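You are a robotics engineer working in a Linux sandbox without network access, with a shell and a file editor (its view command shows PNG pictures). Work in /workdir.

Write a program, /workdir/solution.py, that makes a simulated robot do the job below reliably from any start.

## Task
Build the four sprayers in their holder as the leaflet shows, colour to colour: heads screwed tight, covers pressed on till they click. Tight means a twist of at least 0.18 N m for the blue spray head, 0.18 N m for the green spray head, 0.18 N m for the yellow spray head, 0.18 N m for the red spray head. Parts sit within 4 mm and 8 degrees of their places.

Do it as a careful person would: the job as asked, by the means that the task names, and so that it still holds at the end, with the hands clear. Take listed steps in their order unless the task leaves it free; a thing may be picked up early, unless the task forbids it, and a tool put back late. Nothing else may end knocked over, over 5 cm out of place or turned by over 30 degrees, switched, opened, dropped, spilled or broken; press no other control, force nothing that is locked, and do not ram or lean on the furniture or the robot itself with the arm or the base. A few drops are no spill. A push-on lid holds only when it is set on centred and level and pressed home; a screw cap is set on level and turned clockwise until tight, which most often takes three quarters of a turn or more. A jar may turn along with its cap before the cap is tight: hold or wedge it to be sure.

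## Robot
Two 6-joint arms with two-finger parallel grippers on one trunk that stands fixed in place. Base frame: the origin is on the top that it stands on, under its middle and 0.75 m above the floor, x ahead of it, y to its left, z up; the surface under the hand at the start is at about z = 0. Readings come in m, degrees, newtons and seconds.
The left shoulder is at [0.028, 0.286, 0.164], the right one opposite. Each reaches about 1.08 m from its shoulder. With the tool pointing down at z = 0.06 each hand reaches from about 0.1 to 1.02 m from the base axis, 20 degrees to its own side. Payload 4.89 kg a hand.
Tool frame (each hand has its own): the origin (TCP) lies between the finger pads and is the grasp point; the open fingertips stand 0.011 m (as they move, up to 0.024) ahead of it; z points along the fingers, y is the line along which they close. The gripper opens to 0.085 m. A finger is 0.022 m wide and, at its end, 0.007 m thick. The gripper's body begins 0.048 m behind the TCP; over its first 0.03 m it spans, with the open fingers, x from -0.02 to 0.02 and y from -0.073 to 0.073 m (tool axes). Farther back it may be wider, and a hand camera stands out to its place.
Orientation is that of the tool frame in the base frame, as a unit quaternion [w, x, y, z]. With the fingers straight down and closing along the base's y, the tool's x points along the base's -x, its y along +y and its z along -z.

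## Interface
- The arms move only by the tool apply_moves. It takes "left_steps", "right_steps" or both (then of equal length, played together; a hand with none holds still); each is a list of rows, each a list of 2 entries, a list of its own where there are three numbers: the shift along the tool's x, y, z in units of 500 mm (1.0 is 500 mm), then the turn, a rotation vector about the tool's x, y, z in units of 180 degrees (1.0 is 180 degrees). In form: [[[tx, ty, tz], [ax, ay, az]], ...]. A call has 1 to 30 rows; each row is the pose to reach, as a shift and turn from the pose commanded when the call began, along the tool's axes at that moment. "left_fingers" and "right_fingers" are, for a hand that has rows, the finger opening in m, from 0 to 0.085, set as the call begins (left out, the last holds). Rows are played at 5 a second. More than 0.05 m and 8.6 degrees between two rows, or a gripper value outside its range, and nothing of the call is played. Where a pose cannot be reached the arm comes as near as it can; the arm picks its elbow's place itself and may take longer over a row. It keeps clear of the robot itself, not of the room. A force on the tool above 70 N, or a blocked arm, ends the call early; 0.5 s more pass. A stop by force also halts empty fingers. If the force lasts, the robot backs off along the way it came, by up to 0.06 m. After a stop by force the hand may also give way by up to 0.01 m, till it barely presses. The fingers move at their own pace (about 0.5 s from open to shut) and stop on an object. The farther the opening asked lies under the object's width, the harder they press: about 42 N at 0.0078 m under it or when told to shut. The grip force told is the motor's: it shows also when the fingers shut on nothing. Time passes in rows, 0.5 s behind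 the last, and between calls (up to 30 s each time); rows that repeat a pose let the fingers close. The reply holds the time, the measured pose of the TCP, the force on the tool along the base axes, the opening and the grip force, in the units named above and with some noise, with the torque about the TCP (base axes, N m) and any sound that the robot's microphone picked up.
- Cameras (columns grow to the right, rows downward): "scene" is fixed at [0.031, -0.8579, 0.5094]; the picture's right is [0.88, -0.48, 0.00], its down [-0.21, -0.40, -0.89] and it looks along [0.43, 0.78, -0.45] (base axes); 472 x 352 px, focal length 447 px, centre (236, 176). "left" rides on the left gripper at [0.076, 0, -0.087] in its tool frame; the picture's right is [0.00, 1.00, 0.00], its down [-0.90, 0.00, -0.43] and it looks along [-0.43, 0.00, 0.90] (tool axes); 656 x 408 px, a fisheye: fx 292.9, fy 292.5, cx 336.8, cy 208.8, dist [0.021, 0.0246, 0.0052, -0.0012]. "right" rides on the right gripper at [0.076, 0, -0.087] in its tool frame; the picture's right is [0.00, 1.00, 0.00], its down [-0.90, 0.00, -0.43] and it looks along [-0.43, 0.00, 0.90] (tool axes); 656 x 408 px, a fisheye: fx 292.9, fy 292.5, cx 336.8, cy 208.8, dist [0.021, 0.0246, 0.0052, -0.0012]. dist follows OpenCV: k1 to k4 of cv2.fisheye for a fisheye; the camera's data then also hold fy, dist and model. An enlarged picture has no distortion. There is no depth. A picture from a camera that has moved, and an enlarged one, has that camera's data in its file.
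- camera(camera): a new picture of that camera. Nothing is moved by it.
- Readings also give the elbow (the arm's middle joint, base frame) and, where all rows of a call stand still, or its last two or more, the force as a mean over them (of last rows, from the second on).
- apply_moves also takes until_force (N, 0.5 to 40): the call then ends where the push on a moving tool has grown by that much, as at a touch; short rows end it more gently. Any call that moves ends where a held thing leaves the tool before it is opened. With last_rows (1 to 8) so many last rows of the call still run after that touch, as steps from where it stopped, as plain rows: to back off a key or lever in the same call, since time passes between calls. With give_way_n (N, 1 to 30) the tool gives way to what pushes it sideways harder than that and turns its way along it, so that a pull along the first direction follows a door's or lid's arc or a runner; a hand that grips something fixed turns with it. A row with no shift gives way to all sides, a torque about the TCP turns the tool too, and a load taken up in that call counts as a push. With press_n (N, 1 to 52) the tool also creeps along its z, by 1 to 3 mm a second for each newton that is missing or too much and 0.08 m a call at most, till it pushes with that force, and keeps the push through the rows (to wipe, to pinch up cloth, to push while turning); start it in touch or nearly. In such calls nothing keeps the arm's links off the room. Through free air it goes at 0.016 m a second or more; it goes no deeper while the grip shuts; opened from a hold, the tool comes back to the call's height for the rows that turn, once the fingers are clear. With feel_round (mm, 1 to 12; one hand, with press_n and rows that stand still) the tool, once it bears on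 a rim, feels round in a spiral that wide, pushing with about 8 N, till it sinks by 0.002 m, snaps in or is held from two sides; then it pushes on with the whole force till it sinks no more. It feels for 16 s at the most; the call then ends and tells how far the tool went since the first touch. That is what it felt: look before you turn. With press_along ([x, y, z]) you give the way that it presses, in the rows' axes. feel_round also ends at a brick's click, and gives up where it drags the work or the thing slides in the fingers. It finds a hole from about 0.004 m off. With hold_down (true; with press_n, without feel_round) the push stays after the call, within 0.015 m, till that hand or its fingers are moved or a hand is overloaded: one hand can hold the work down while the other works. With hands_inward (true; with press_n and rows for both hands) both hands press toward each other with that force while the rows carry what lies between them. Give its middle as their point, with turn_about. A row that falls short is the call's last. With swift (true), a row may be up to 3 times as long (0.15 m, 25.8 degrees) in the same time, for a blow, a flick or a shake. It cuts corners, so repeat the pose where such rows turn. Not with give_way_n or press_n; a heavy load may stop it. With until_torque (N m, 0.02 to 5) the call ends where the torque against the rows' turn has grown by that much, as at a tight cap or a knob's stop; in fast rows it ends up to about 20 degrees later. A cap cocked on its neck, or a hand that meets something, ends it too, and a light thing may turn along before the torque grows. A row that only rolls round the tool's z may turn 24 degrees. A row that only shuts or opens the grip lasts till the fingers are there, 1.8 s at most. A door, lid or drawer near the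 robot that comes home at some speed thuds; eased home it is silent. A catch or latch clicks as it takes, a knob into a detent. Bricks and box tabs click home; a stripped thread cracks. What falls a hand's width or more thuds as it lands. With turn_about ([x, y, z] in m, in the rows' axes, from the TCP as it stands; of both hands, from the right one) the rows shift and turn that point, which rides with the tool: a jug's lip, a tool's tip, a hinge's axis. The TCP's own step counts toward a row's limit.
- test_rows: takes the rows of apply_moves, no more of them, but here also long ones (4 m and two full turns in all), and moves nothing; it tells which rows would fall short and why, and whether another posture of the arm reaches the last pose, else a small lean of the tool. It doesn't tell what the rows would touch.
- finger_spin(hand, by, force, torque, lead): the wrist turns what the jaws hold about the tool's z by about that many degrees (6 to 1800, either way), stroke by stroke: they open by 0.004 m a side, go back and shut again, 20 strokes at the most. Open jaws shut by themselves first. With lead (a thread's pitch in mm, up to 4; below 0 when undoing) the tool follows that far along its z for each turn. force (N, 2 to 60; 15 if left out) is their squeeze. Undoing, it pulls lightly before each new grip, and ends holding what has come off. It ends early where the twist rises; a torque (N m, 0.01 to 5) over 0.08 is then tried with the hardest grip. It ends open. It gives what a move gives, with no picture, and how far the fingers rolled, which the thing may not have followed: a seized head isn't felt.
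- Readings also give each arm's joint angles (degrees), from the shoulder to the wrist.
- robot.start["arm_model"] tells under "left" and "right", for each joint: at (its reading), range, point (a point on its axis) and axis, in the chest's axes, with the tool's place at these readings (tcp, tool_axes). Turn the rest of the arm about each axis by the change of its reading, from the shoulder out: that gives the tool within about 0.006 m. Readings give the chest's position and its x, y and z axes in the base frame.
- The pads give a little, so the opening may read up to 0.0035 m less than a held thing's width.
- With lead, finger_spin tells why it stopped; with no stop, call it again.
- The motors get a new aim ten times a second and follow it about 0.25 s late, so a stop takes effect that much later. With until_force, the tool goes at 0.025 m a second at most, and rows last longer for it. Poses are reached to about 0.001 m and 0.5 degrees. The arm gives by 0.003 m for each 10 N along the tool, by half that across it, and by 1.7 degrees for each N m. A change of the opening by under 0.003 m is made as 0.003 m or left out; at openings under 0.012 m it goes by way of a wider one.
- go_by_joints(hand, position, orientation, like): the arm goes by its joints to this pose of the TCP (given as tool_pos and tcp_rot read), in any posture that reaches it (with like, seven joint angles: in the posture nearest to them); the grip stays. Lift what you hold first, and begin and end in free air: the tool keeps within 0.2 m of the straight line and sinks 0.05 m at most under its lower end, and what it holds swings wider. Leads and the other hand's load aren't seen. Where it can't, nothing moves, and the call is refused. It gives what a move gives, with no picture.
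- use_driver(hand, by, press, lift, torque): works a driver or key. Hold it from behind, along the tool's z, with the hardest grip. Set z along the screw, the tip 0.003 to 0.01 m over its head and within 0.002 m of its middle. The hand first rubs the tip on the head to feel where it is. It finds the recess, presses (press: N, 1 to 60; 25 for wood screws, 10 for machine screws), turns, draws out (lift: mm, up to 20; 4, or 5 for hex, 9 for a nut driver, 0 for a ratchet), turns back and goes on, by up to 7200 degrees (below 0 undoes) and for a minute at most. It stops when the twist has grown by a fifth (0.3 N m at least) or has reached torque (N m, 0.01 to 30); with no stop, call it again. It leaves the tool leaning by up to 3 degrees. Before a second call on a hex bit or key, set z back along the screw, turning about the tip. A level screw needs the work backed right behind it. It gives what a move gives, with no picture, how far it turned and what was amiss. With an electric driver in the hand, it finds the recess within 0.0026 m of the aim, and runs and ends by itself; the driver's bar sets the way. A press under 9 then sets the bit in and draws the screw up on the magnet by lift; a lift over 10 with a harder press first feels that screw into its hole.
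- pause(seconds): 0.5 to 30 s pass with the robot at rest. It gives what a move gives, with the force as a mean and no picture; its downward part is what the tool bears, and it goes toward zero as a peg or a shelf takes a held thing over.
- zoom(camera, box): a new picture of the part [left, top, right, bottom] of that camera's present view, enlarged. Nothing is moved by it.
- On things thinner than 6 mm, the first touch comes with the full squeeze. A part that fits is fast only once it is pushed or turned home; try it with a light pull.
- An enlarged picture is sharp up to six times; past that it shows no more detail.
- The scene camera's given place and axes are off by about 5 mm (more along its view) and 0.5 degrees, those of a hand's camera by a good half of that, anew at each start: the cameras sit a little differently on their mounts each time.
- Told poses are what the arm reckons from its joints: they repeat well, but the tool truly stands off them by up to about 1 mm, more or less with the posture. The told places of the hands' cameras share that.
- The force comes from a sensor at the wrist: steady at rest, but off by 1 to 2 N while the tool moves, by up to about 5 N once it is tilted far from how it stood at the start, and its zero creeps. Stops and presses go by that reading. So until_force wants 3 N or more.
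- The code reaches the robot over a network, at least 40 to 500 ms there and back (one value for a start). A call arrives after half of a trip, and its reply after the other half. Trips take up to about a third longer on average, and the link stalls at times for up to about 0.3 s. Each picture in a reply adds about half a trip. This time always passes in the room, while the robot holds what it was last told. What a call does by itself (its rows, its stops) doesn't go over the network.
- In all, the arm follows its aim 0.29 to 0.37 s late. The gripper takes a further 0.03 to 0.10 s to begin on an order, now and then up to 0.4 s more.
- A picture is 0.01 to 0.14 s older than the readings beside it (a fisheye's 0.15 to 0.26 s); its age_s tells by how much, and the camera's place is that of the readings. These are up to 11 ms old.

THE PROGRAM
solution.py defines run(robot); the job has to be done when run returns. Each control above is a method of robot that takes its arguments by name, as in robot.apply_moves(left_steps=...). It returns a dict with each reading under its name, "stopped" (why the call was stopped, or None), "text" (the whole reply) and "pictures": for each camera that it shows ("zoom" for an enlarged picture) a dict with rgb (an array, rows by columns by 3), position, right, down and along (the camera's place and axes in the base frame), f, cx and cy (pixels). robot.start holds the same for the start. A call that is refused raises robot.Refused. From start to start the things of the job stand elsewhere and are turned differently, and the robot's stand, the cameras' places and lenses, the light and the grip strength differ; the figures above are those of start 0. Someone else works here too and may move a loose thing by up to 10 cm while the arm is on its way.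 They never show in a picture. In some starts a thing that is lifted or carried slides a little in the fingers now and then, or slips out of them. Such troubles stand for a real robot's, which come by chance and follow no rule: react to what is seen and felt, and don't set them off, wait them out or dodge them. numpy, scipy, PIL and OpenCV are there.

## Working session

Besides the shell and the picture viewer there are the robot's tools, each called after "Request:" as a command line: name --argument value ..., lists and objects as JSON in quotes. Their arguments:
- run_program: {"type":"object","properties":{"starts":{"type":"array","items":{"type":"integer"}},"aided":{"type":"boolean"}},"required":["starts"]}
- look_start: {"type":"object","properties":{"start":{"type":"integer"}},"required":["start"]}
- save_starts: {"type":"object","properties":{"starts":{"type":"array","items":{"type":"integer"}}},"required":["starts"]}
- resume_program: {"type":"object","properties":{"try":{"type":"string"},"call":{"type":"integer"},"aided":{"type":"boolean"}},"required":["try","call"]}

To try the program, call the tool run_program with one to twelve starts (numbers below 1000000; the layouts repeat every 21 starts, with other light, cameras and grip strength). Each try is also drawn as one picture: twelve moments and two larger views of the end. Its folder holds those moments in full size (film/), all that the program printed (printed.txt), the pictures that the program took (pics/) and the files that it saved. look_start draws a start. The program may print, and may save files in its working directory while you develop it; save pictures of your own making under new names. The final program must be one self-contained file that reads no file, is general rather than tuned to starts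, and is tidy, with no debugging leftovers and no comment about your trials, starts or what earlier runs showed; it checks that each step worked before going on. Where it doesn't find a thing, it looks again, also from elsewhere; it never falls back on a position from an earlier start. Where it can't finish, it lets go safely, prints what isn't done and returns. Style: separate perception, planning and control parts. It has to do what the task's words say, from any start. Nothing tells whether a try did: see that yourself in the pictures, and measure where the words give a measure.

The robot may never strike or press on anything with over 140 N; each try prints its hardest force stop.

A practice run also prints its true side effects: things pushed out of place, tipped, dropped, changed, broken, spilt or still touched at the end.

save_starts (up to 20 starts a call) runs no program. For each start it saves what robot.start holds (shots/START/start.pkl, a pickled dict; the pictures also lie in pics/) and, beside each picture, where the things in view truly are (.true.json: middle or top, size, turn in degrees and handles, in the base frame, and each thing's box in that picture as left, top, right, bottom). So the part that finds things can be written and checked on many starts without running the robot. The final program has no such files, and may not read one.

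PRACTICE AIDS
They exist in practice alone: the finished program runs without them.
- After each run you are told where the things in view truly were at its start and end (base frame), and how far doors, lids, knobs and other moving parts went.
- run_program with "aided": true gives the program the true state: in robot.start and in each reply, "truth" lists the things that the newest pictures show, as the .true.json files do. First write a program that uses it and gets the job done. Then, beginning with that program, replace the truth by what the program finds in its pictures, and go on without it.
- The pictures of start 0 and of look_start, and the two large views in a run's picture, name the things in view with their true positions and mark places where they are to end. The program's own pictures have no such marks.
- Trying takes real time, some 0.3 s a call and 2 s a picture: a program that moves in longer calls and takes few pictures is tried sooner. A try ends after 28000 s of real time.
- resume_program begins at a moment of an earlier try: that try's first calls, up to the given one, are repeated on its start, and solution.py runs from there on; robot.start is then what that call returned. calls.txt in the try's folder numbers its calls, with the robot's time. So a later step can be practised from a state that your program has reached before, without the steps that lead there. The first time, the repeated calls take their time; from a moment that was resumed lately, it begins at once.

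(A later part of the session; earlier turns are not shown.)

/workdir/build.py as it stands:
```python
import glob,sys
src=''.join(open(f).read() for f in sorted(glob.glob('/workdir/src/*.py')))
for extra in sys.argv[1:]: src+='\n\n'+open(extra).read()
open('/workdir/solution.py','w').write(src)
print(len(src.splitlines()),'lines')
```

View /workdir/tmp/a.png

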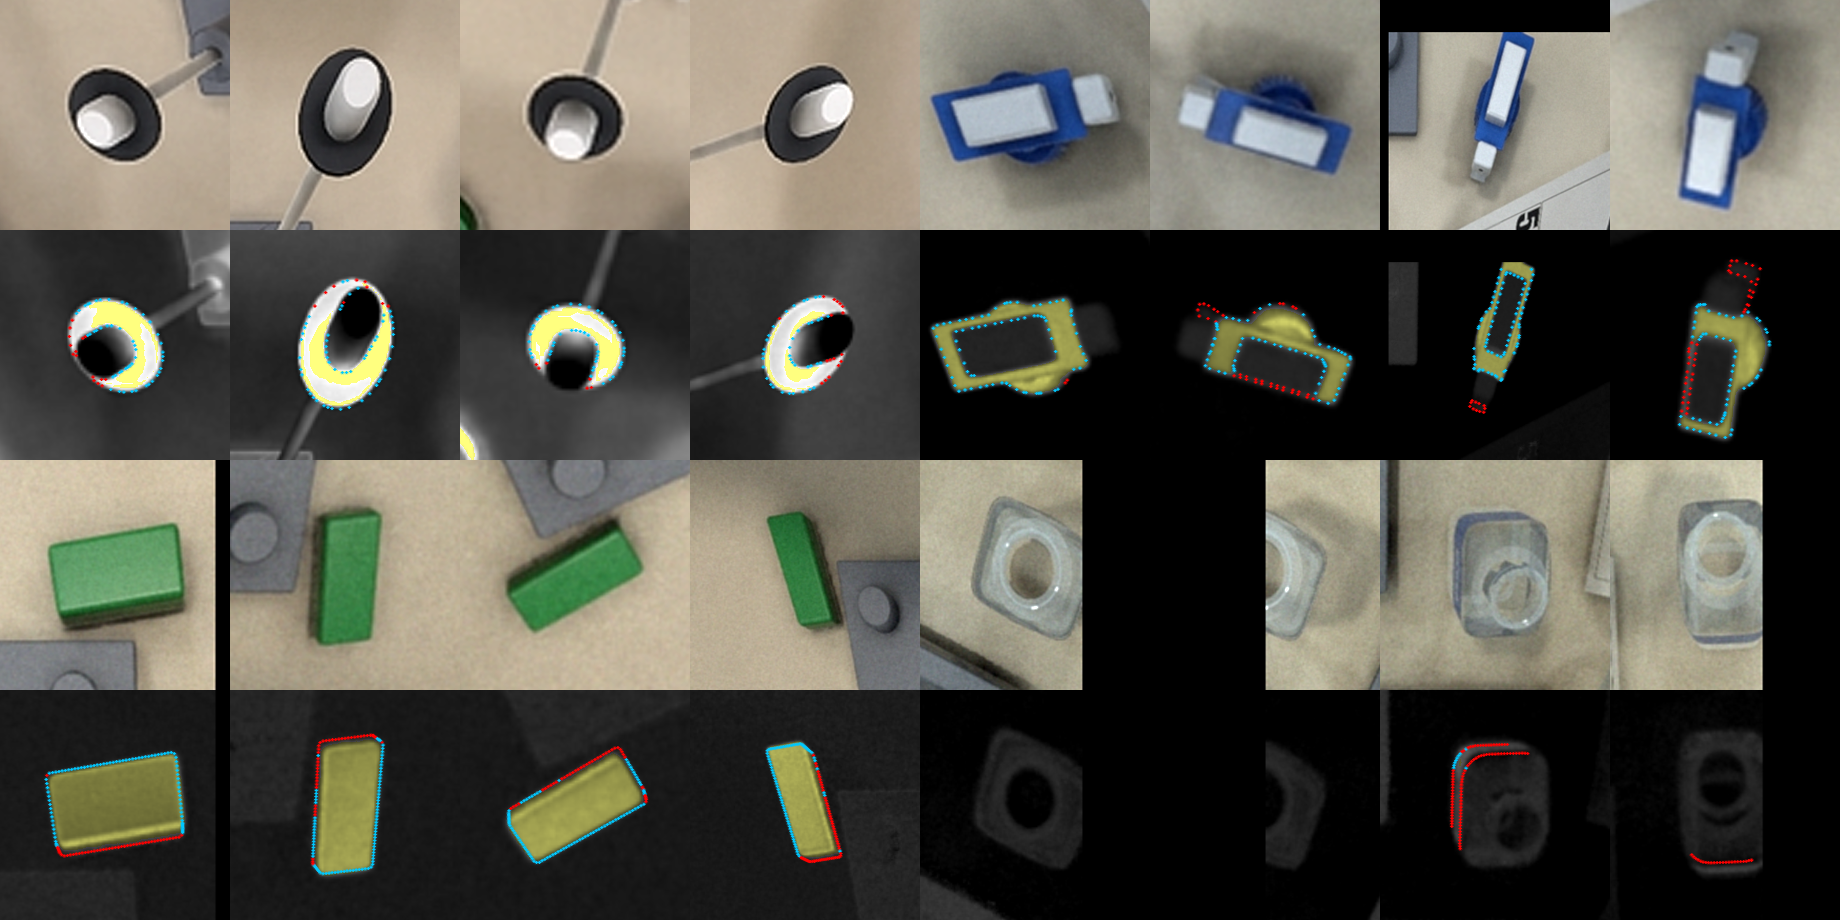

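```bash
cd /workdir && wc -l src/*.py dev.py tools.py exp/survey.py build.py && cat src/a_geometry.py src/b_shapes.py
```

```text
  100 src/a_geometry.py
  113 src/b_shapes.py
  213 src/c_models.py
  217 src/d_vision.py
   98 src/e_fit.py
  223 src/f_world.py
  173 src/g_planning.py
   95 src/h_control.py
   70 dev.py
   43 tools.py
   35 exp/survey.py
    5 build.py
 1385 total
"""Builds four colour-coded sprayers in their holder.

The file has four parts: models (what the things and the robot look like),
perception (what the pictures show), planning (where the arms may go) and
control (what the arms do). Lengths are in metres, angles in degrees unless a
name says otherwise, and a pose is a 4 x 4 matrix in the robot's base frame.
"""
import itertools
from collections import namedtuple
from dataclasses import dataclass
from functools import lru_cache

import cv2
import numpy as np
from scipy.sparse.csgraph import dijkstra
from scipy.spatial import ConvexHull
from scipy.spatial.transform import Rotation

cv2.setNumThreads(1)

MM = 0.001
X, Y, Z = np.eye(3)


def unit(v):
    return v / np.maximum(np.linalg.norm(v, axis=-1, keepdims=True), 1e-12)


def shift(x=0.0, y=0.0, z=0.0):
    pose = np.eye(4)
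    pose[:3, 3] = x, y, z
    return pose


def turn(axis, degrees):
    pose = np.eye(4)
    pose[:3, :3] = Rotation.from_rotvec(np.asarray(axis, float) * degrees, degrees=True).as_matrix()
    return pose


def inverse(pose):
    back = np.eye(4)
    back[:3, :3] = pose[:3, :3].T
    back[:3, 3] = -pose[:3, :3].T @ pose[:3, 3]
    return back


def carry(pose, points):
    return np.asarray(points) @ pose[:3, :3].T + pose[:3, 3]


def rotation_vector(pose):
    return Rotation.from_matrix(pose[:3, :3]).as_rotvec(degrees=True)


def angle_between(a, b):
    return float(np.degrees(np.arccos(np.clip(unit(a) @ unit(b), -1, 1))))


def heading(pose):
    return float(np.degrees(np.arctan2(pose[1, 0], pose[0, 0])))


def wrapped(degrees, period=360):
    return (degrees + period / 2) % period - period / 2


def nudged(pose, step):
    """The pose after a shift (step[:3]) and a turn in radians (step[3:]) in its own axes."""
    return pose @ shift(*step[:3]) @ turn(step[3:], np.degrees(1))


def adjoint(pose):
    """Turns a small step (see nudged) of a frame at this pose into the same step of the outer frame."""
    rotation = pose[:3, :3]
    return np.block([[rotation, np.cross(pose[:3, 3], rotation.T).T], [np.zeros((3, 3)), rotation]])


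def pointing_down(x, y, z, yaw=0.0):
    """A tool pose with the fingers straight down and the camera looking toward the given heading."""
    return shift(x, y, z) @ turn(Z, yaw) @ np.diag([-1.0, 1, -1, 1])


def between(a, b, share):
    """The pose a share of the way along the straight move from a to b."""
    step = inverse(a) @ b
    return a @ shift(*step[:3, 3] * share) @ turn(rotation_vector(step), share)


def separation(a, b):
    """Distance and angle between two poses."""
    step = inverse(a) @ b
    return float(np.linalg.norm(step[:3, 3])), float(np.linalg.norm(rotation_vector(step)))


def straight(a, b, step, swing=8.0):
    """Poses along the straight move from a to b, at most step and swing apart, without a."""
    distance, angle = separation(a, b)
    count = int(max(distance / step, angle / swing)) + 1
    return [between(a, b, (k + 1) / count) for k in range(count)]


# ======================================================================
# Models
# ======================================================================

COLOURS = ("blue", "green", "yellow", "red")
OWN, WHITE, BLACK, GREY, CLEAR, PRINT = "own colour", "white", "black", "grey", "clear", "print"


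def slab(x, y, z, bevel=0.0):
    """Corner points of a box with the given extents in mm and bevelled edges."""
    low, high = np.array([x, y, z], float).T
    signs = np.array(list(itertools.product((-1, 1), repeat=3)))
    inner = (low + high) / 2 + signs * ((high - low) / 2 - bevel)
    return np.concatenate([inner + signs * axis * bevel for axis in (X, Y, Z)]) * MM


def spindle(*profile, at=(0, 0), sides=32):
    """Points of a round body from (radius, height) pairs in mm."""
    a = np.linspace(0, 2 * np.pi, sides, endpoint=False)
    return np.concatenate([np.c_[at[0] + r * np.cos(a), at[1] + r * np.sin(a), np.full(sides, z)]
                           for r, z in profile]) * MM


def rounded(length, width, radius, z):
    """Points of an upright prism with rounded corners, in mm."""
    a = np.radians([90 * k + step for k in range(4) for step in np.linspace(0, 90, 6)])
    centres = np.repeat([[1, 1], [-1, 1], [-1, -1], [1, -1]], 6, axis=0) * [length / 2 - radius, width / 2 - radius]
    outline = centres + radius * np.c_[np.cos(a), np.sin(a)]
    return np.concatenate([np.c_[outline, np.full(len(a), height)] for height in z]) * MM


class Hull:
    """The planes and edges of the convex hull of some points."""

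    def __init__(self, points):
        hull = ConvexHull(points)
        self.corners = points[hull.vertices]
        self.planes = np.unique(hull.equations.round(6), axis=0)
        edges = [(*np.delete(hull.simplices[face], k), face, other)
                 for face, others in enumerate(hull.neighbors) for k, other in enumerate(others)
                 if face < other and hull.equations[face, :3] @ hull.equations[other, :3] < 0.99999]
        start, end, face, other = np.array(edges).T
        self.edges = points[start], points[end], hull.equations[face, :3], hull.equations[other, :3]

    def span(self, origin, rays):
        """Where rays enter and leave the hull, and the plane through which they enter."""
        rate = rays @ self.planes[:, :3].T
        rate[np.abs(rate) < 1e-12] = 1e-12
        reach = -(self.planes[:, :3] @ origin + self.planes[:, 3]) / rate
        entries = np.where(rate < 0, reach, -np.inf)
        return entries.max(1), np.where(rate > 0, reach, np.inf).min(1), entries.argmax(1)


class Solid:
    """A convex body of one tone. It may have a convex hole, or be a sleeve without top and bottom."""

    def __init__(self, points, tone, hole=None, sleeve=False, corner=0.0):
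        self.hull, self.tone, self.sleeve = Hull(points), tone, sleeve
        self.hole = None if hole is None else Hull(hole)
        low, high = points.min(0), points.max(0)
        self.centre, self.half = (low + high) / 2, (high - low) / 2
        self.corner = min(corner * MM, *self.half[:2])

    def edges(self):
        start, end, one, other = self.hull.edges
        if self.sleeve:
            one, other = (np.where(np.abs(n[:, 2:]) > 0.9, 0, n) for n in (one, other))
        if self.hole is None:
            return start, end, one, other
        a, b, *normals = self.hole.edges
        rim = (np.abs(a[:, 2] - b[:, 2]) < 1e-6) & (np.abs(a[:, 2] - self.centre[2]) > self.half[2] - 1e-5)
        normals = [np.where(np.abs(n[:, 2:]) > 0.9, n, -n) for n in normals]
        return tuple(np.concatenate([outer, inner[rim]]) for outer, inner in zip((start, end, one, other), (a, b, *normals)))

    def depth(self, origin, rays):
        enter, leave, plane = self.hull.span(origin, rays)
        if self.hole is not None:
            hole_in, hole_out, _ = self.hole.span(origin, rays)
            enter = np.where((hole_in < enter + 1e-5) & (enter < hole_out), hole_out + 1e-5, enter)
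        hit = (enter < leave) & (enter > 0)
        if self.sleeve:
            hit &= np.abs(self.hull.planes[plane, 2]) < 0.9
        return np.where(hit, enter, np.inf)


class Shape:
    """A thing made of solids, with sample points along all its edges."""

    def __init__(self, *solids, spacing=1.5 * MM):
        self.solids = solids
        self.opaque = [solid for solid in solids if solid.tone != CLEAR]
        self.corners = np.concatenate([solid.hull.corners for solid in solids])
        self.centre = (self.corners.min(0) + self.corners.max(0)) / 2
        self.radius = np.linalg.norm(self.corners - self.centre, axis=1).max()
        self.tones = np.array([solid.tone for solid in self.opaque] + [""])
        samples = []
        for index, solid in enumerate(self.opaque):
            start, end, one, other = solid.edges()
            length = np.linalg.norm(end - start, axis=1)
            count = np.maximum(1, np.round(length / spacing)).astype(int)
            edge = np.repeat(np.arange(len(count)), count)
            share = np.concatenate([(np.arange(n) + 0.5) / n for n in count])[:, None]
            samples.append((start[edge] + share * (end - start)[edge], unit(end - start)[edge], one[edge],
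                            other[edge], (length / count)[edge], np.full(len(edge), index)))
        self.points, self.tangents, self.one, self.other, self.lengths, self.owners = map(np.concatenate, zip(*samples))

    def cast(self, origin, rays):
        """Depth of the first hit along each ray and the index of the solid that is hit (-1 for none)."""
        depths = np.array([solid.depth(origin, rays) for solid in self.opaque])
        depth = depths.min(0)
        return depth, np.where(np.isfinite(depth), depths.argmin(0), -1)
```

```bash
cd /workdir && cat src/c_models.py src/d_vision.py
```

```text
def upright_round(tone, *profile, hole=None, at=(0, 0)):
    return Solid(spindle(*profile, at=at), tone, hole=hole and spindle(*hole), corner=99)


# A place at which the fingers can close on a part: the middle between the two contacts (mm, in the
# part's axes), the closing axis, the width there (mm), how far past that middle the fingertips may
# go (mm, best first), and a cost that ranks it among the part's other pinches.
Pinch = namedtuple("Pinch", "point axis width depths cost")


@dataclass(eq=False)
class Kind:
    """A kind of thing. A part's origin is the middle of its foot, and z is up when it is fitted."""
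    name: str
    shape: Shape
    tones: tuple = (OWN,)     # the tones by which it is seen
    period: float = 360       # it looks the same after this turn about z
    rests: tuple = (-Z,)      # directions that can point down when it lies about
    pinches: tuple = ()
    base: str = ""            # the kind that it is fitted onto
    seat: float = 0.0         # height of its origin above the table once it is fitted
    rise: float = 0.06        # how far above its seat it is clear of everything that it enters
    slant: float = 60         # how far the tool may lean when it is fitted


POCKET_PITCH = 109.6 * MM
HOLDER = Kind("holder", Shape(
    Solid(slab((-213, 213), (-39, 39), (0, 38.7)), GREY),
    Solid(slab((-233, 233), (-12, 12), (0, 9)), GREY),
    *(Solid(slab((-30, 30), (-37, -27.7), (38.7, 39)) + (k - 1.5) * POCKET_PITCH * X, colour)
      for k, colour in enumerate(COLOURS))), tones=COLOURS)
RACK = Kind("tube rack", Shape(
    Solid(slab((-130, 130), (-24, 24), (0, 8)), GREY),
    *(upright_round(GREY, (8.5, 8), (8.5, 58), at=(68.3 * (k - 1.5), 0)) for k in range(4)), spacing=3 * MM),
    tones=(GREY,), period=180)
STAND = Kind("head stand", Shape(
    Solid(slab((-130, 130), (-40, 40), (0, 8)), GREY),
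    *(Solid(rounded(27, 47, 13, (8, 24)) + 68.3 * (k - 1.5) * MM * X, CLEAR, corner=13) for k in range(4)), spacing=3 * MM),
    tones=(GREY,), period=180)

# The leaflet leans back from the middle of its foot. Its dark print and its blank paper are given as
# lines on the sheet: from and to across it, and the height, in mm.
LEAFLET_LEAN = turn(Y, 30)
LEAFLET = Kind("leaflet", Shape(Solid(carry(LEAFLET_LEAN, slab((0, 3), (-208, 208), (0, 302))), WHITE), spacing=0.05))
LEAFLET_INK = ((-195, 195, 283), (-195, 195, 291), (-190, -115, 204), (12, 88, 70), (12, 88, 62), (112, 192, 62))
LEAFLET_PAPER = ((-190, 190, 232), (-190, 190, 150), (-190, -115, 178), (12, 190, 110), (112, 192, 82), (12, 190, 30))

BOTTLE = Kind("bottle", Shape(
    Solid(rounded(56.2, 44.2, 13, (47, 96)), OWN, sleeve=True, corner=13),
    Solid(rounded(56, 44, 13, (0, 110)), CLEAR, corner=13),
    Solid(rounded(44, 38, 15, (110, 118)), CLEAR, corner=15),
    upright_round(CLEAR, (13.7, 118), (13.7, 146))),
    period=180, rests=(-Z, -Y, -X), base="holder", seat=0.006,
    pinches=(Pinch((0, 0, 92), Y, 44, (9, 2), 0), Pinch((0, 0, 92), X, 56, (9, 2), 0.6),
             Pinch((0, 0, 132), Y, 27, (9,), 3), Pinch((0, 0, 132), X, 27, (9,), 3),
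             Pinch((0, 0, 132), unit(X + Y), 27, (9,), 3), Pinch((0, 0, 132), unit(X - Y), 27, (9,), 3)))
RING = Kind("neck ring", Shape(upright_round(OWN, (20.7, 0), (20.7, 11), hole=((14.65, 0), (14.65, 11)))),
            period=0, base="holder", seat=0.122, pinches=(Pinch((0, 0, 5.5), Y, 41.4, (2.5, 0, -2), 0),))
TUBE = Kind("dip tube", Shape(
    upright_round(WHITE, (2.4, 0), (2.4, 126)),
    upright_round(WHITE, (2.4, 126), (8, 136.5)),
    upright_round(BLACK, (12.7, 136.5), (12.7, 139)),
    upright_round(WHITE, (6, 139), (6, 151))),
    tones=(BLACK,), period=0, rests=(-Z, unit(-X - 0.075 * Z)), base="holder", seat=0.016, rise=0.16,
    pinches=(Pinch((0, 0, 146), Y, 12, (3.5, 0), 0),))
HEAD = Kind("spray head", Shape(
    upright_round(OWN, (17.5, 0), (17.5, 18.8), (17.1, 22.2)),
    upright_round(OWN, (12.25, 22.2), (12.25, 33.6)),
    Solid(np.r_[slab((-22.7, 31.1), (-10.75, 10.75), (33.6, 33.7)), slab((-27.6, 35.9), (-12, 12), (46.4, 46.5))], OWN),
    Solid(slab((26.3, 34.4), (-6, 6), (20, 34.5)), OWN),
    Solid(np.r_[slab((26.3, 34.4), (-6, 6), (20, 20.1)), slab((39, 43), (-6.75, 6.75), (4, 4.1))], OWN),
    Solid(slab((-15.5, 23.65), (-7.85, 7.85), (46.5, 57.3), 0.8), WHITE),
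    Solid(slab((36, 50.4), (-7.85, 7.85), (35, 50.2), 0.8), WHITE)),
    rests=(-Z, unit(Y + 0.18 * Z), unit(-Y + 0.18 * Z), Z, unit(-X - 0.22 * Z), unit(X - 0.24 * Z)),
    base="dip tube", seat=0.134, slant=5,
    pinches=(Pinch((0, 0, 40), Y, 24, (7, 4), 0), Pinch((11.4, 0, 44), X, 78, (8, 5, 2), 4)))
COVER = Kind("pump cover", Shape(Solid(slab((-30.4, 30.4), (-13.1, 13.1), (0, 15.5), 1.2), OWN)),
             period=180, rests=(-Z, -Y), base="spray head", seat=0.181, rise=0.05, slant=20,
             pinches=(Pinch((0, 0, 8), Y, 26.2, (5, 2), 0), Pinch((0, 0, 8), X, 60.8, (5, 2), 2)))
STEPS = (BOTTLE, RING, TUBE, HEAD, COVER)


@dataclass(eq=False)
class Thing:
    kind: Kind
    colour: str = ""
    pose: np.ndarray = None   # None while its place is not known
    fitted: bool = False

    def __str__(self):
        return f"{self.colour} {self.kind.name}".strip()

    @property
    def tones(self):
        return tuple(self.colour if tone == OWN else tone for tone in self.kind.tones)

    @property
    def centre(self):
        return carry(self.pose, self.kind.shape.centre)


def resting(shape, down, yaw=0.0, level=0.0):
    """The pose of a shape that lies with the given direction down, its centre above the origin."""
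    axis = np.cross(down, -Z)
    pose = turn(Z, yaw) @ turn(unit(axis) if axis.any() else X, angle_between(down, -Z))
    centre = carry(pose, shape.centre)
    return shift(-centre[0], -centre[1], level - carry(pose, shape.corners)[:, 2].min()) @ pose


def balls(start, end, count, radius):
    """A row of spheres (x, y, z, radius) from start to end."""
    centres = np.linspace(start, end, count, axis=-2)
    return np.concatenate([centres, np.full((*centres.shape[:-1], 1), radius)], -1)


def finger_joint(opening):
    """Where the joint behind a finger pad stands in the tool's y and z, in mm."""
    swing = opening / MM / 2 - 5.7
    return np.array([0, 13.2 + swing, np.sqrt(57.5 ** 2 - swing ** 2) - 77.5])


def fingertip(opening):
    """How far the fingertips stand ahead of the TCP."""
    return (finger_joint(opening)[2] + 44.5) * MM


@lru_cache(maxsize=None)
def hand_spheres(opening):
    """The gripper and its camera as spheres in the tool frame."""
    half, tip, joint = opening / MM / 2, fingertip(opening) / MM, finger_joint(opening)
    knuckle = joint + [0, 18, -6.5]
    root = np.array([0, 55.2, -63.5]) + np.array([0, 6.9, -23.8]) * opening / 0.085
    finger = np.concatenate(
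        [balls((x, half + 3.75, tip - 3.75), (x, half + 3.75, tip - 33.75), 5, 3.75) for x in (-7.25, 0, 7.25)]
        + [balls((0, half + 7.5, tip - 12.5), (0, half + 7.5, tip - 36), 4, 7.5), balls(knuckle, root, 4, 10)]
        + [balls(joint + x * X, knuckle + x * X, 2, 7.5) for x in (-7, 7)]
        + [balls(joint + x * X, (x, 13.2, -77.5), 5, 6.5) for x in (-12, 12)])
    body = np.concatenate([
        balls((0, -10, -69.5), (0, 10, -69.5), 2, 20), balls((0, -28, -92), (0, 28, -92), 2, 28),
        balls((0, 0, -112), (0, 0, -150), 2, 40), balls((-40, 0, -104), (79, 0, -103), 4, 27)])
    return np.concatenate([finger, finger * [1, -1, 1, 1], body]) * MM


def carry_spheres(poses, spheres):
    """Spheres carried by one pose or by an array of poses."""
    centres = spheres[:, :3] @ np.swapaxes(poses[..., :3, :3], -1, -2) + poses[..., None, :3, 3]
    return np.concatenate([centres, np.broadcast_to(spheres[:, 3:], (*centres.shape[:-1], 1))], -1)


class Linkage:
    """One six-joint arm, elbow up. The left one is the mirror image of the right one."""

    UPPER, FORE, OFFSET, WRIST, TOOL = 0.425, 0.392, 0.134, 0.1, 0.242
    LOW, HIGH = np.array([-130, -60, 12, -60, 18, -172]), np.array([160, 105, 156, 265, 162, 172])

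    def __init__(self, side, start):
        self.side = side
        self.mirror = np.array([1, 1 if side == "right" else -1, 1])
        self.shoulder = np.add(start["chest position"], start["arm_model"][side]["point"][0]) * self.mirror

    def _frames(self, joints):
        pan, lift, bend, pitch, yaw, roll = np.moveaxis(np.radians(joints), -1, 0)[..., None]
        out, across = np.cos(pan) * X + np.sin(pan) * Y, np.cos(pan) * Y - np.sin(pan) * X
        elbow = self.shoulder + self.UPPER * (np.sin(lift) * out + np.cos(lift) * Z)
        cuff = elbow + self.FORE * (np.sin(lift + bend) * out + np.cos(lift + bend) * Z)
        link = np.cos(lift + bend - pitch) * out - np.sin(lift + bend - pitch) * Z
        z = np.cos(yaw) * across + np.sin(yaw) * np.cross(across, link)
        x = -np.cos(roll) * link - np.sin(roll) * np.cross(z, link)
        return across, elbow, cuff, link, cuff + self.OFFSET * across + self.WRIST * link, x, z

    def pose(self, joints):
        """The tool's pose at the given joint angles (any leading dimensions)."""
        *_, wrist, x, z = self._frames(joints)
        x, z, point = x * self.mirror, z * self.mirror, (wrist + self.TOOL * z) * self.mirror
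        top = np.stack([x, np.cross(z, x), z, point], -1)
        return np.concatenate([top, np.broadcast_to([0, 0, 0, 1], (*top.shape[:-2], 1, 4))], -2)

    def solve(self, poses):
        """Joint angles for tool poses; NaN where a pose is out of reach."""
        x, z, point = (np.asarray(poses)[..., :3, k] * self.mirror for k in (0, 2, 3))
        wrist = point - self.TOOL * z - self.shoulder
        with np.errstate(invalid="ignore"):
            radius = np.hypot(wrist[..., 0], wrist[..., 1])
            pan = np.arctan2(wrist[..., 1], wrist[..., 0]) - np.arcsin(self.OFFSET / radius)
            pan = (pan + 0.9 * np.pi) % (2 * np.pi) - 0.9 * np.pi
            out = np.cos(pan)[..., None] * X + np.sin(pan)[..., None] * Y
            across = np.cross(Z, out)
            link = unit(np.cross(z, across))
            cuff = wrist - self.OFFSET * across - self.WRIST * link
            reach, height = (cuff * out).sum(-1), cuff[..., 2]
            bend = np.arccos((reach ** 2 + height ** 2 - self.UPPER ** 2 - self.FORE ** 2) / (2 * self.UPPER * self.FORE))
            lift = np.arctan2(reach, height) - np.arctan2(self.FORE * np.sin(bend), self.UPPER + self.FORE * np.cos(bend))
            pitch = lift + bend + np.arctan2(link[..., 2], (link * out).sum(-1))
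            roll = np.arctan2(-(x * np.cross(z, link)).sum(-1), -(x * link).sum(-1))
            joints = np.degrees(np.stack([pan, lift, bend, pitch, np.arccos((z * across).sum(-1)), roll], -1))
            valid = np.all((joints > self.LOW) & (joints < self.HIGH), -1) & (radius > 0.19)
        return np.where(valid[..., None], joints, np.nan)

    def spheres(self, joints):
        """The shoulder and upper arm, the forearm, and the wrist, each as spheres."""
        across, elbow, cuff, link, wrist, _, z = self._frames(joints)
        shoulder = self.shoulder + 0 * elbow
        upper = [balls(shoulder - 0.1 * Z, shoulder, 3, 0.066), balls(shoulder + 0.05 * across, shoulder + 0.15 * across, 3, 0.066),
                 balls(shoulder + 0.138 * across, elbow + 0.138 * across, 10, 0.058)]
        fore = [balls(elbow + 0.15 * across, elbow, 4, 0.066), balls(elbow + 0.007 * across, cuff + 0.007 * across, 10, 0.048)]
        hand = [balls(cuff - 0.01 * across, cuff + self.OFFSET * across, 4, 0.048),
                balls(cuff + self.OFFSET * across - 0.02 * link, wrist, 4, 0.048), balls(wrist - 0.02 * z, wrist + 0.08 * z, 3, 0.046)]
        return [np.concatenate(part, -2) * [*self.mirror, 1] for part in (upper, fore, hand)]

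    def all_spheres(self, joints, opening):
        return np.concatenate([*self.spheres(joints), carry_spheres(self.pose(joints), hand_spheres(opening))], -2)


# ======================================================================
# Perception
# ======================================================================

TABLE_TINT = np.array([0.10, 0.02, -0.12])
TONE_RAMPS = {"red": (0.20, 0.40), "green": (0.04, 0.20), "blue": (0.12, 0.30), "yellow": (0.30, 0.60),
              BLACK: (0.7, 1.3), GREY: (0.25, 0.55)}


def log_colour(rgb):
    return np.log(np.asarray(rgb, np.float32) + 12)


class Lens:
    """What is learnt about one hand camera: its true place on the mount and how it shows the table."""

    def __init__(self):
        self.correction = np.eye(4)
        self.table = None


class View:
    """One picture with its camera."""

    def __init__(self, picture, lens, robot_spheres):
        self.lens = lens
        self.rgb = np.asarray(picture["rgb"], np.uint8)
        self.focal = np.array([picture["f"], picture.get("fy", picture["f"])])
        self.middle = np.array([picture["cx"], picture["cy"]])
        self.distortion = picture["dist"] if picture.get("model") == "fisheye" else None
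        self.told = shift(*picture["position"])
        self.told[:3, :3] = Rotation.from_matrix(np.array([picture[k] for k in ("right", "down", "along")]).T).as_matrix()
        self.maps = {}
        self.open = self._uncovered(robot_spheres)

    def _uncovered(self, spheres):
        """The pixels that no part of the robot covers."""
        sight = spheres[:, :3] - self.pose[:3, 3]
        ahead = sight @ self.pose[:3, 2] > spheres[:, 3] + 0.01
        spheres, sight = spheres[ahead], unit(sight[ahead])
        one = unit(np.cross(sight, self.pose[:3, 0]))
        angles = np.linspace(0, 2 * np.pi, 12, endpoint=False)[:, None, None]
        rims = spheres[:, :3] + (1.2 * spheres[:, 3:] + 1.2 * MM) * (np.cos(angles) * one + np.sin(angles) * np.cross(sight, one))
        mask = np.ones(self.rgb.shape[:2], np.uint8)
        for rim in np.swapaxes(self.project(rims), 0, 1):
            cv2.fillConvexPoly(mask, np.clip(rim, -5000, 5000).astype(np.int32), 0)
        return mask.astype(bool)

    @property
    def pose(self):
        return self.told @ self.lens.correction

    def project(self, points):
        """Pixels at which points of the base frame show."""
        local = carry(inverse(self.pose), points)
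        across, depth = local[..., :2], local[..., 2:]
        if self.distortion is None:
            return self.middle + self.focal * across / np.maximum(depth, 1e-4)
        radius = np.maximum(np.linalg.norm(across, axis=-1, keepdims=True), 1e-9)
        theta = np.arctan2(radius, depth)
        bent = theta * np.polyval([*self.distortion[::-1], 1], theta ** 2)
        return self.middle + self.focal * across * bent / radius

    def rays(self, pixels):
        """Directions in the base frame along which pixels look."""
        across = (np.asarray(pixels, float) - self.middle) / self.focal
        depth = np.ones_like(across[..., :1])
        if self.distortion is not None:
            bent = theta = np.maximum(np.linalg.norm(across, axis=-1, keepdims=True), 1e-9)
            for _ in range(6):
                theta = bent / np.polyval([*self.distortion[::-1], 1], theta ** 2)
            across, depth = across * np.sin(theta) / bent, np.cos(theta)
        return unit(np.concatenate([across, depth], -1)) @ self.pose[:3, :3].T

    def on_level(self, pixels, height):
        """Points at the given height that pixels show."""
        rays, origin = self.rays(pixels), self.pose[:3, 3]
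        return origin + rays * (height - origin[2]) / np.minimum(rays[..., 2:], -1e-3)

    def faces(self, point):
        return (point - self.pose[:3, 3]) @ self.pose[:3, 2] > 0.05

    def shows(self, pixels, margin=3):
        size = np.array(self.rgb.shape[1::-1])
        column, row = np.moveaxis(np.clip(pixels, 0, size - 1).astype(int), -1, 0)
        return np.all((pixels >= margin) & (pixels < size - 1 - margin), axis=-1) & self.open[row, column]

    def strength(self, tone):
        """How strongly each pixel has a tone, judged against the table's colour."""
        if tone not in self.maps:
            relative = log_colour(cv2.GaussianBlur(self.rgb, (0, 0), 0.6)) - self.lens.table
            r, g, b = np.moveaxis(relative + TABLE_TINT, -1, 0)
            if tone == "red":
                value = r - g - 0.4 * np.maximum(g - b, 0)
            elif tone == "green":
                value = g - np.maximum(r, b)
            elif tone == "blue":
                value = b - np.maximum(r, g)
            elif tone == "yellow":
                value = np.minimum(r, g) - b - 1.5 * np.maximum(np.abs(r - g - 0.15) - 0.17, 0)
            elif tone == BLACK:
                value = -relative.max(-1)
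            elif tone == PRINT:
                value = cv2.GaussianBlur(cv2.morphologyEx(g, cv2.MORPH_BLACKHAT, np.ones((31, 31))), (0, 0), 2.5)
            else:
                value = np.minimum(b - r + 0.22, 0.3) * 2 - relative[..., 1] * 0.3
            self.maps[tone] = value.astype(np.float32)
        return self.maps[tone]

    def sample(self, tone, pixels):
        pixels = pixels.astype(np.float32)
        return cv2.remap(self.strength(tone), pixels[..., 0], pixels[..., 1], cv2.INTER_LINEAR,
                         borderMode=cv2.BORDER_REPLICATE)

    def mask(self, tone):
        return (membership(tone, self.strength(tone)) > 0.5) & self.open


def patches(mask, least=12):
    """The middle and the area of each connected patch of a mask."""
    _, _, stats, middles = cv2.connectedComponentsWithStats(mask.astype(np.uint8))
    return [(middle, area) for middle, area in zip(middles[1:], stats[1:, cv2.CC_STAT_AREA]) if area >= least]


def membership(tone, strength):
    low, high = TONE_RAMPS[tone]
    return np.clip((strength - low) / (high - low), 0, 1)


class Outline:
    """The borders of a tone that a shape at a pose should show in a view."""

    def __init__(self, view, shape, pose, tone, others=(), most=220):
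        self.view, self.tone = view, tone
        eye = carry(inverse(pose), view.pose[:3, 3])
        sight = shape.points - eye
        facing = [np.einsum("ij,ij->i", normal, sight) < 0 for normal in (shape.one, shape.other)]
        index = np.flatnonzero(facing[0] != facing[1])
        index = index[view.shows(view.project(carry(pose, shape.points[index])), 5)]
        if len(index) > most:
            run = np.cumsum(shape.lengths[index])
            index = index[np.unique(np.searchsorted(run, np.linspace(0, run[-1], most + 2)[1:-1]))]
        sight = sight[index]
        distance = np.linalg.norm(sight, axis=1)
        side = unit(np.cross(shape.tangents[index], sight))
        wanted = np.isin(shape.tones, (tone, OWN) if tone in COLOURS else (tone,))
        ends = [shape.cast(eye, unit(sight + sign * 0.5 * MM * side)) for sign in (-1, 1)]
        (depth_a, solid_a), (depth_b, solid_b) = ends
        own = shape.owners[index]
        keep = (wanted[solid_a] != wanted[solid_b]) & ((solid_a == own) | (solid_b == own))
        keep &= np.minimum(depth_a, depth_b) > distance - 6 * MM
        side *= np.where(wanted[solid_a], 1, -1)[:, None]
        for other in others:
            keep[keep] = ~self._hidden(other.kind.shape, inverse(other.pose) @ pose, eye, shape.points[index][keep], side[keep])
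        self.points, self.outward, self.distance = shape.points[index][keep], side[keep], distance[keep]
        self.tangents = shape.tangents[index][keep]

    @staticmethod
    def _hidden(other, relative, eye, points, side):
        eye = carry(relative, eye)
        hidden = np.zeros(len(points), bool)
        for offset in (-MM, MM):
            sight = carry(relative, points + offset * side) - eye
            near = np.linalg.norm(np.cross(other.centre - eye, unit(sight)), axis=1) < other.radius
            if near.any():
                hidden[near] |= other.cast(eye, unit(sight[near]))[0] < np.linalg.norm(sight[near], axis=1) + MM
        return hidden

    def match(self, pose, reach):
        """Looks across each border, up to reach, for the step in the picture. Sets found, target and normal."""
        view = self.view
        pixels = view.project(carry(pose, self.points))
        along = unit(view.project(carry(pose, self.points + 0.1 * MM * self.tangents)) - pixels)
        outward = view.project(carry(pose, self.points + 0.1 * MM * self.outward)) - pixels
        self.normal = along[:, ::-1] * [1, -1]
        rate = np.einsum("ij,ij->i", self.normal, outward) / (0.1 * MM)
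        self.normal *= np.where(rate < 0, -1, 1)[:, None]
        self.scale = np.maximum(np.abs(rate), 1.0)
        self.found, self.target = np.zeros(len(pixels), bool), pixels
        if not len(pixels):
            return self
        span = int(np.clip(reach * np.median(self.scale), 3, 90))
        offsets = np.arange(-span - 4, span + 5)
        line = pixels[:, None] + offsets[:, None] * self.normal[:, None]
        profile = sum(view.sample(self.tone, line + k * along[:, None]) for k in (-1, 0, 1)) / 3
        member = membership(self.tone, profile)
        count = 2 * span + 1
        step = sum(member[:, 4 - k:4 - k + count] - member[:, 4 + k:4 + k + count] for k in (1, 2, 3)) / 3
        best = (step * (1 - 0.5 * np.abs(offsets[4:-4]) / span)).argmax(1)
        rows = np.arange(len(best))
        window = profile[rows[:, None], best[:, None] + np.arange(9)]
        inner, outer = window[:, :3].max(1, keepdims=True), window[:, 7:].mean(1, keepdims=True)
        inner = np.minimum(inner, outer + 0.9)
        share = np.clip((window - outer) / np.maximum(inner - outer, 1e-3), 0, 1)
        share[:, :2] = 1
        place = offsets[best] + np.clip(2 * share - 0.5, 0, 1).sum(1) - 0.5
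        self.target = pixels + place[:, None] * self.normal
        self.found = (step[rows, best] > 0.3) & view.shows(self.target)
        return self

    def errors(self, pose):
        """How far each matched step lies outside its border, in m."""
        pixels = self.view.project(carry(pose, self.points))
        return np.einsum("ij,ij->i", self.normal, self.target - pixels) / self.scale

    def slopes(self, pose):
        """How the borders move outward with a step of the pose (see nudged)."""
        pixels = self.view.project(carry(pose, self.points))
        moved = self.view.project(carry(pose, self.points + 1e-5 * np.eye(3)[:, None])) - pixels
        linear = np.einsum("kij,ij->ik", moved, self.normal) / (1e-5 * self.scale[:, None])
        return np.c_[linear, np.cross(self.points, linear)]


def tukey(errors, width):
    return np.clip(1 - (errors / width) ** 2, 0, 1) ** 2
```

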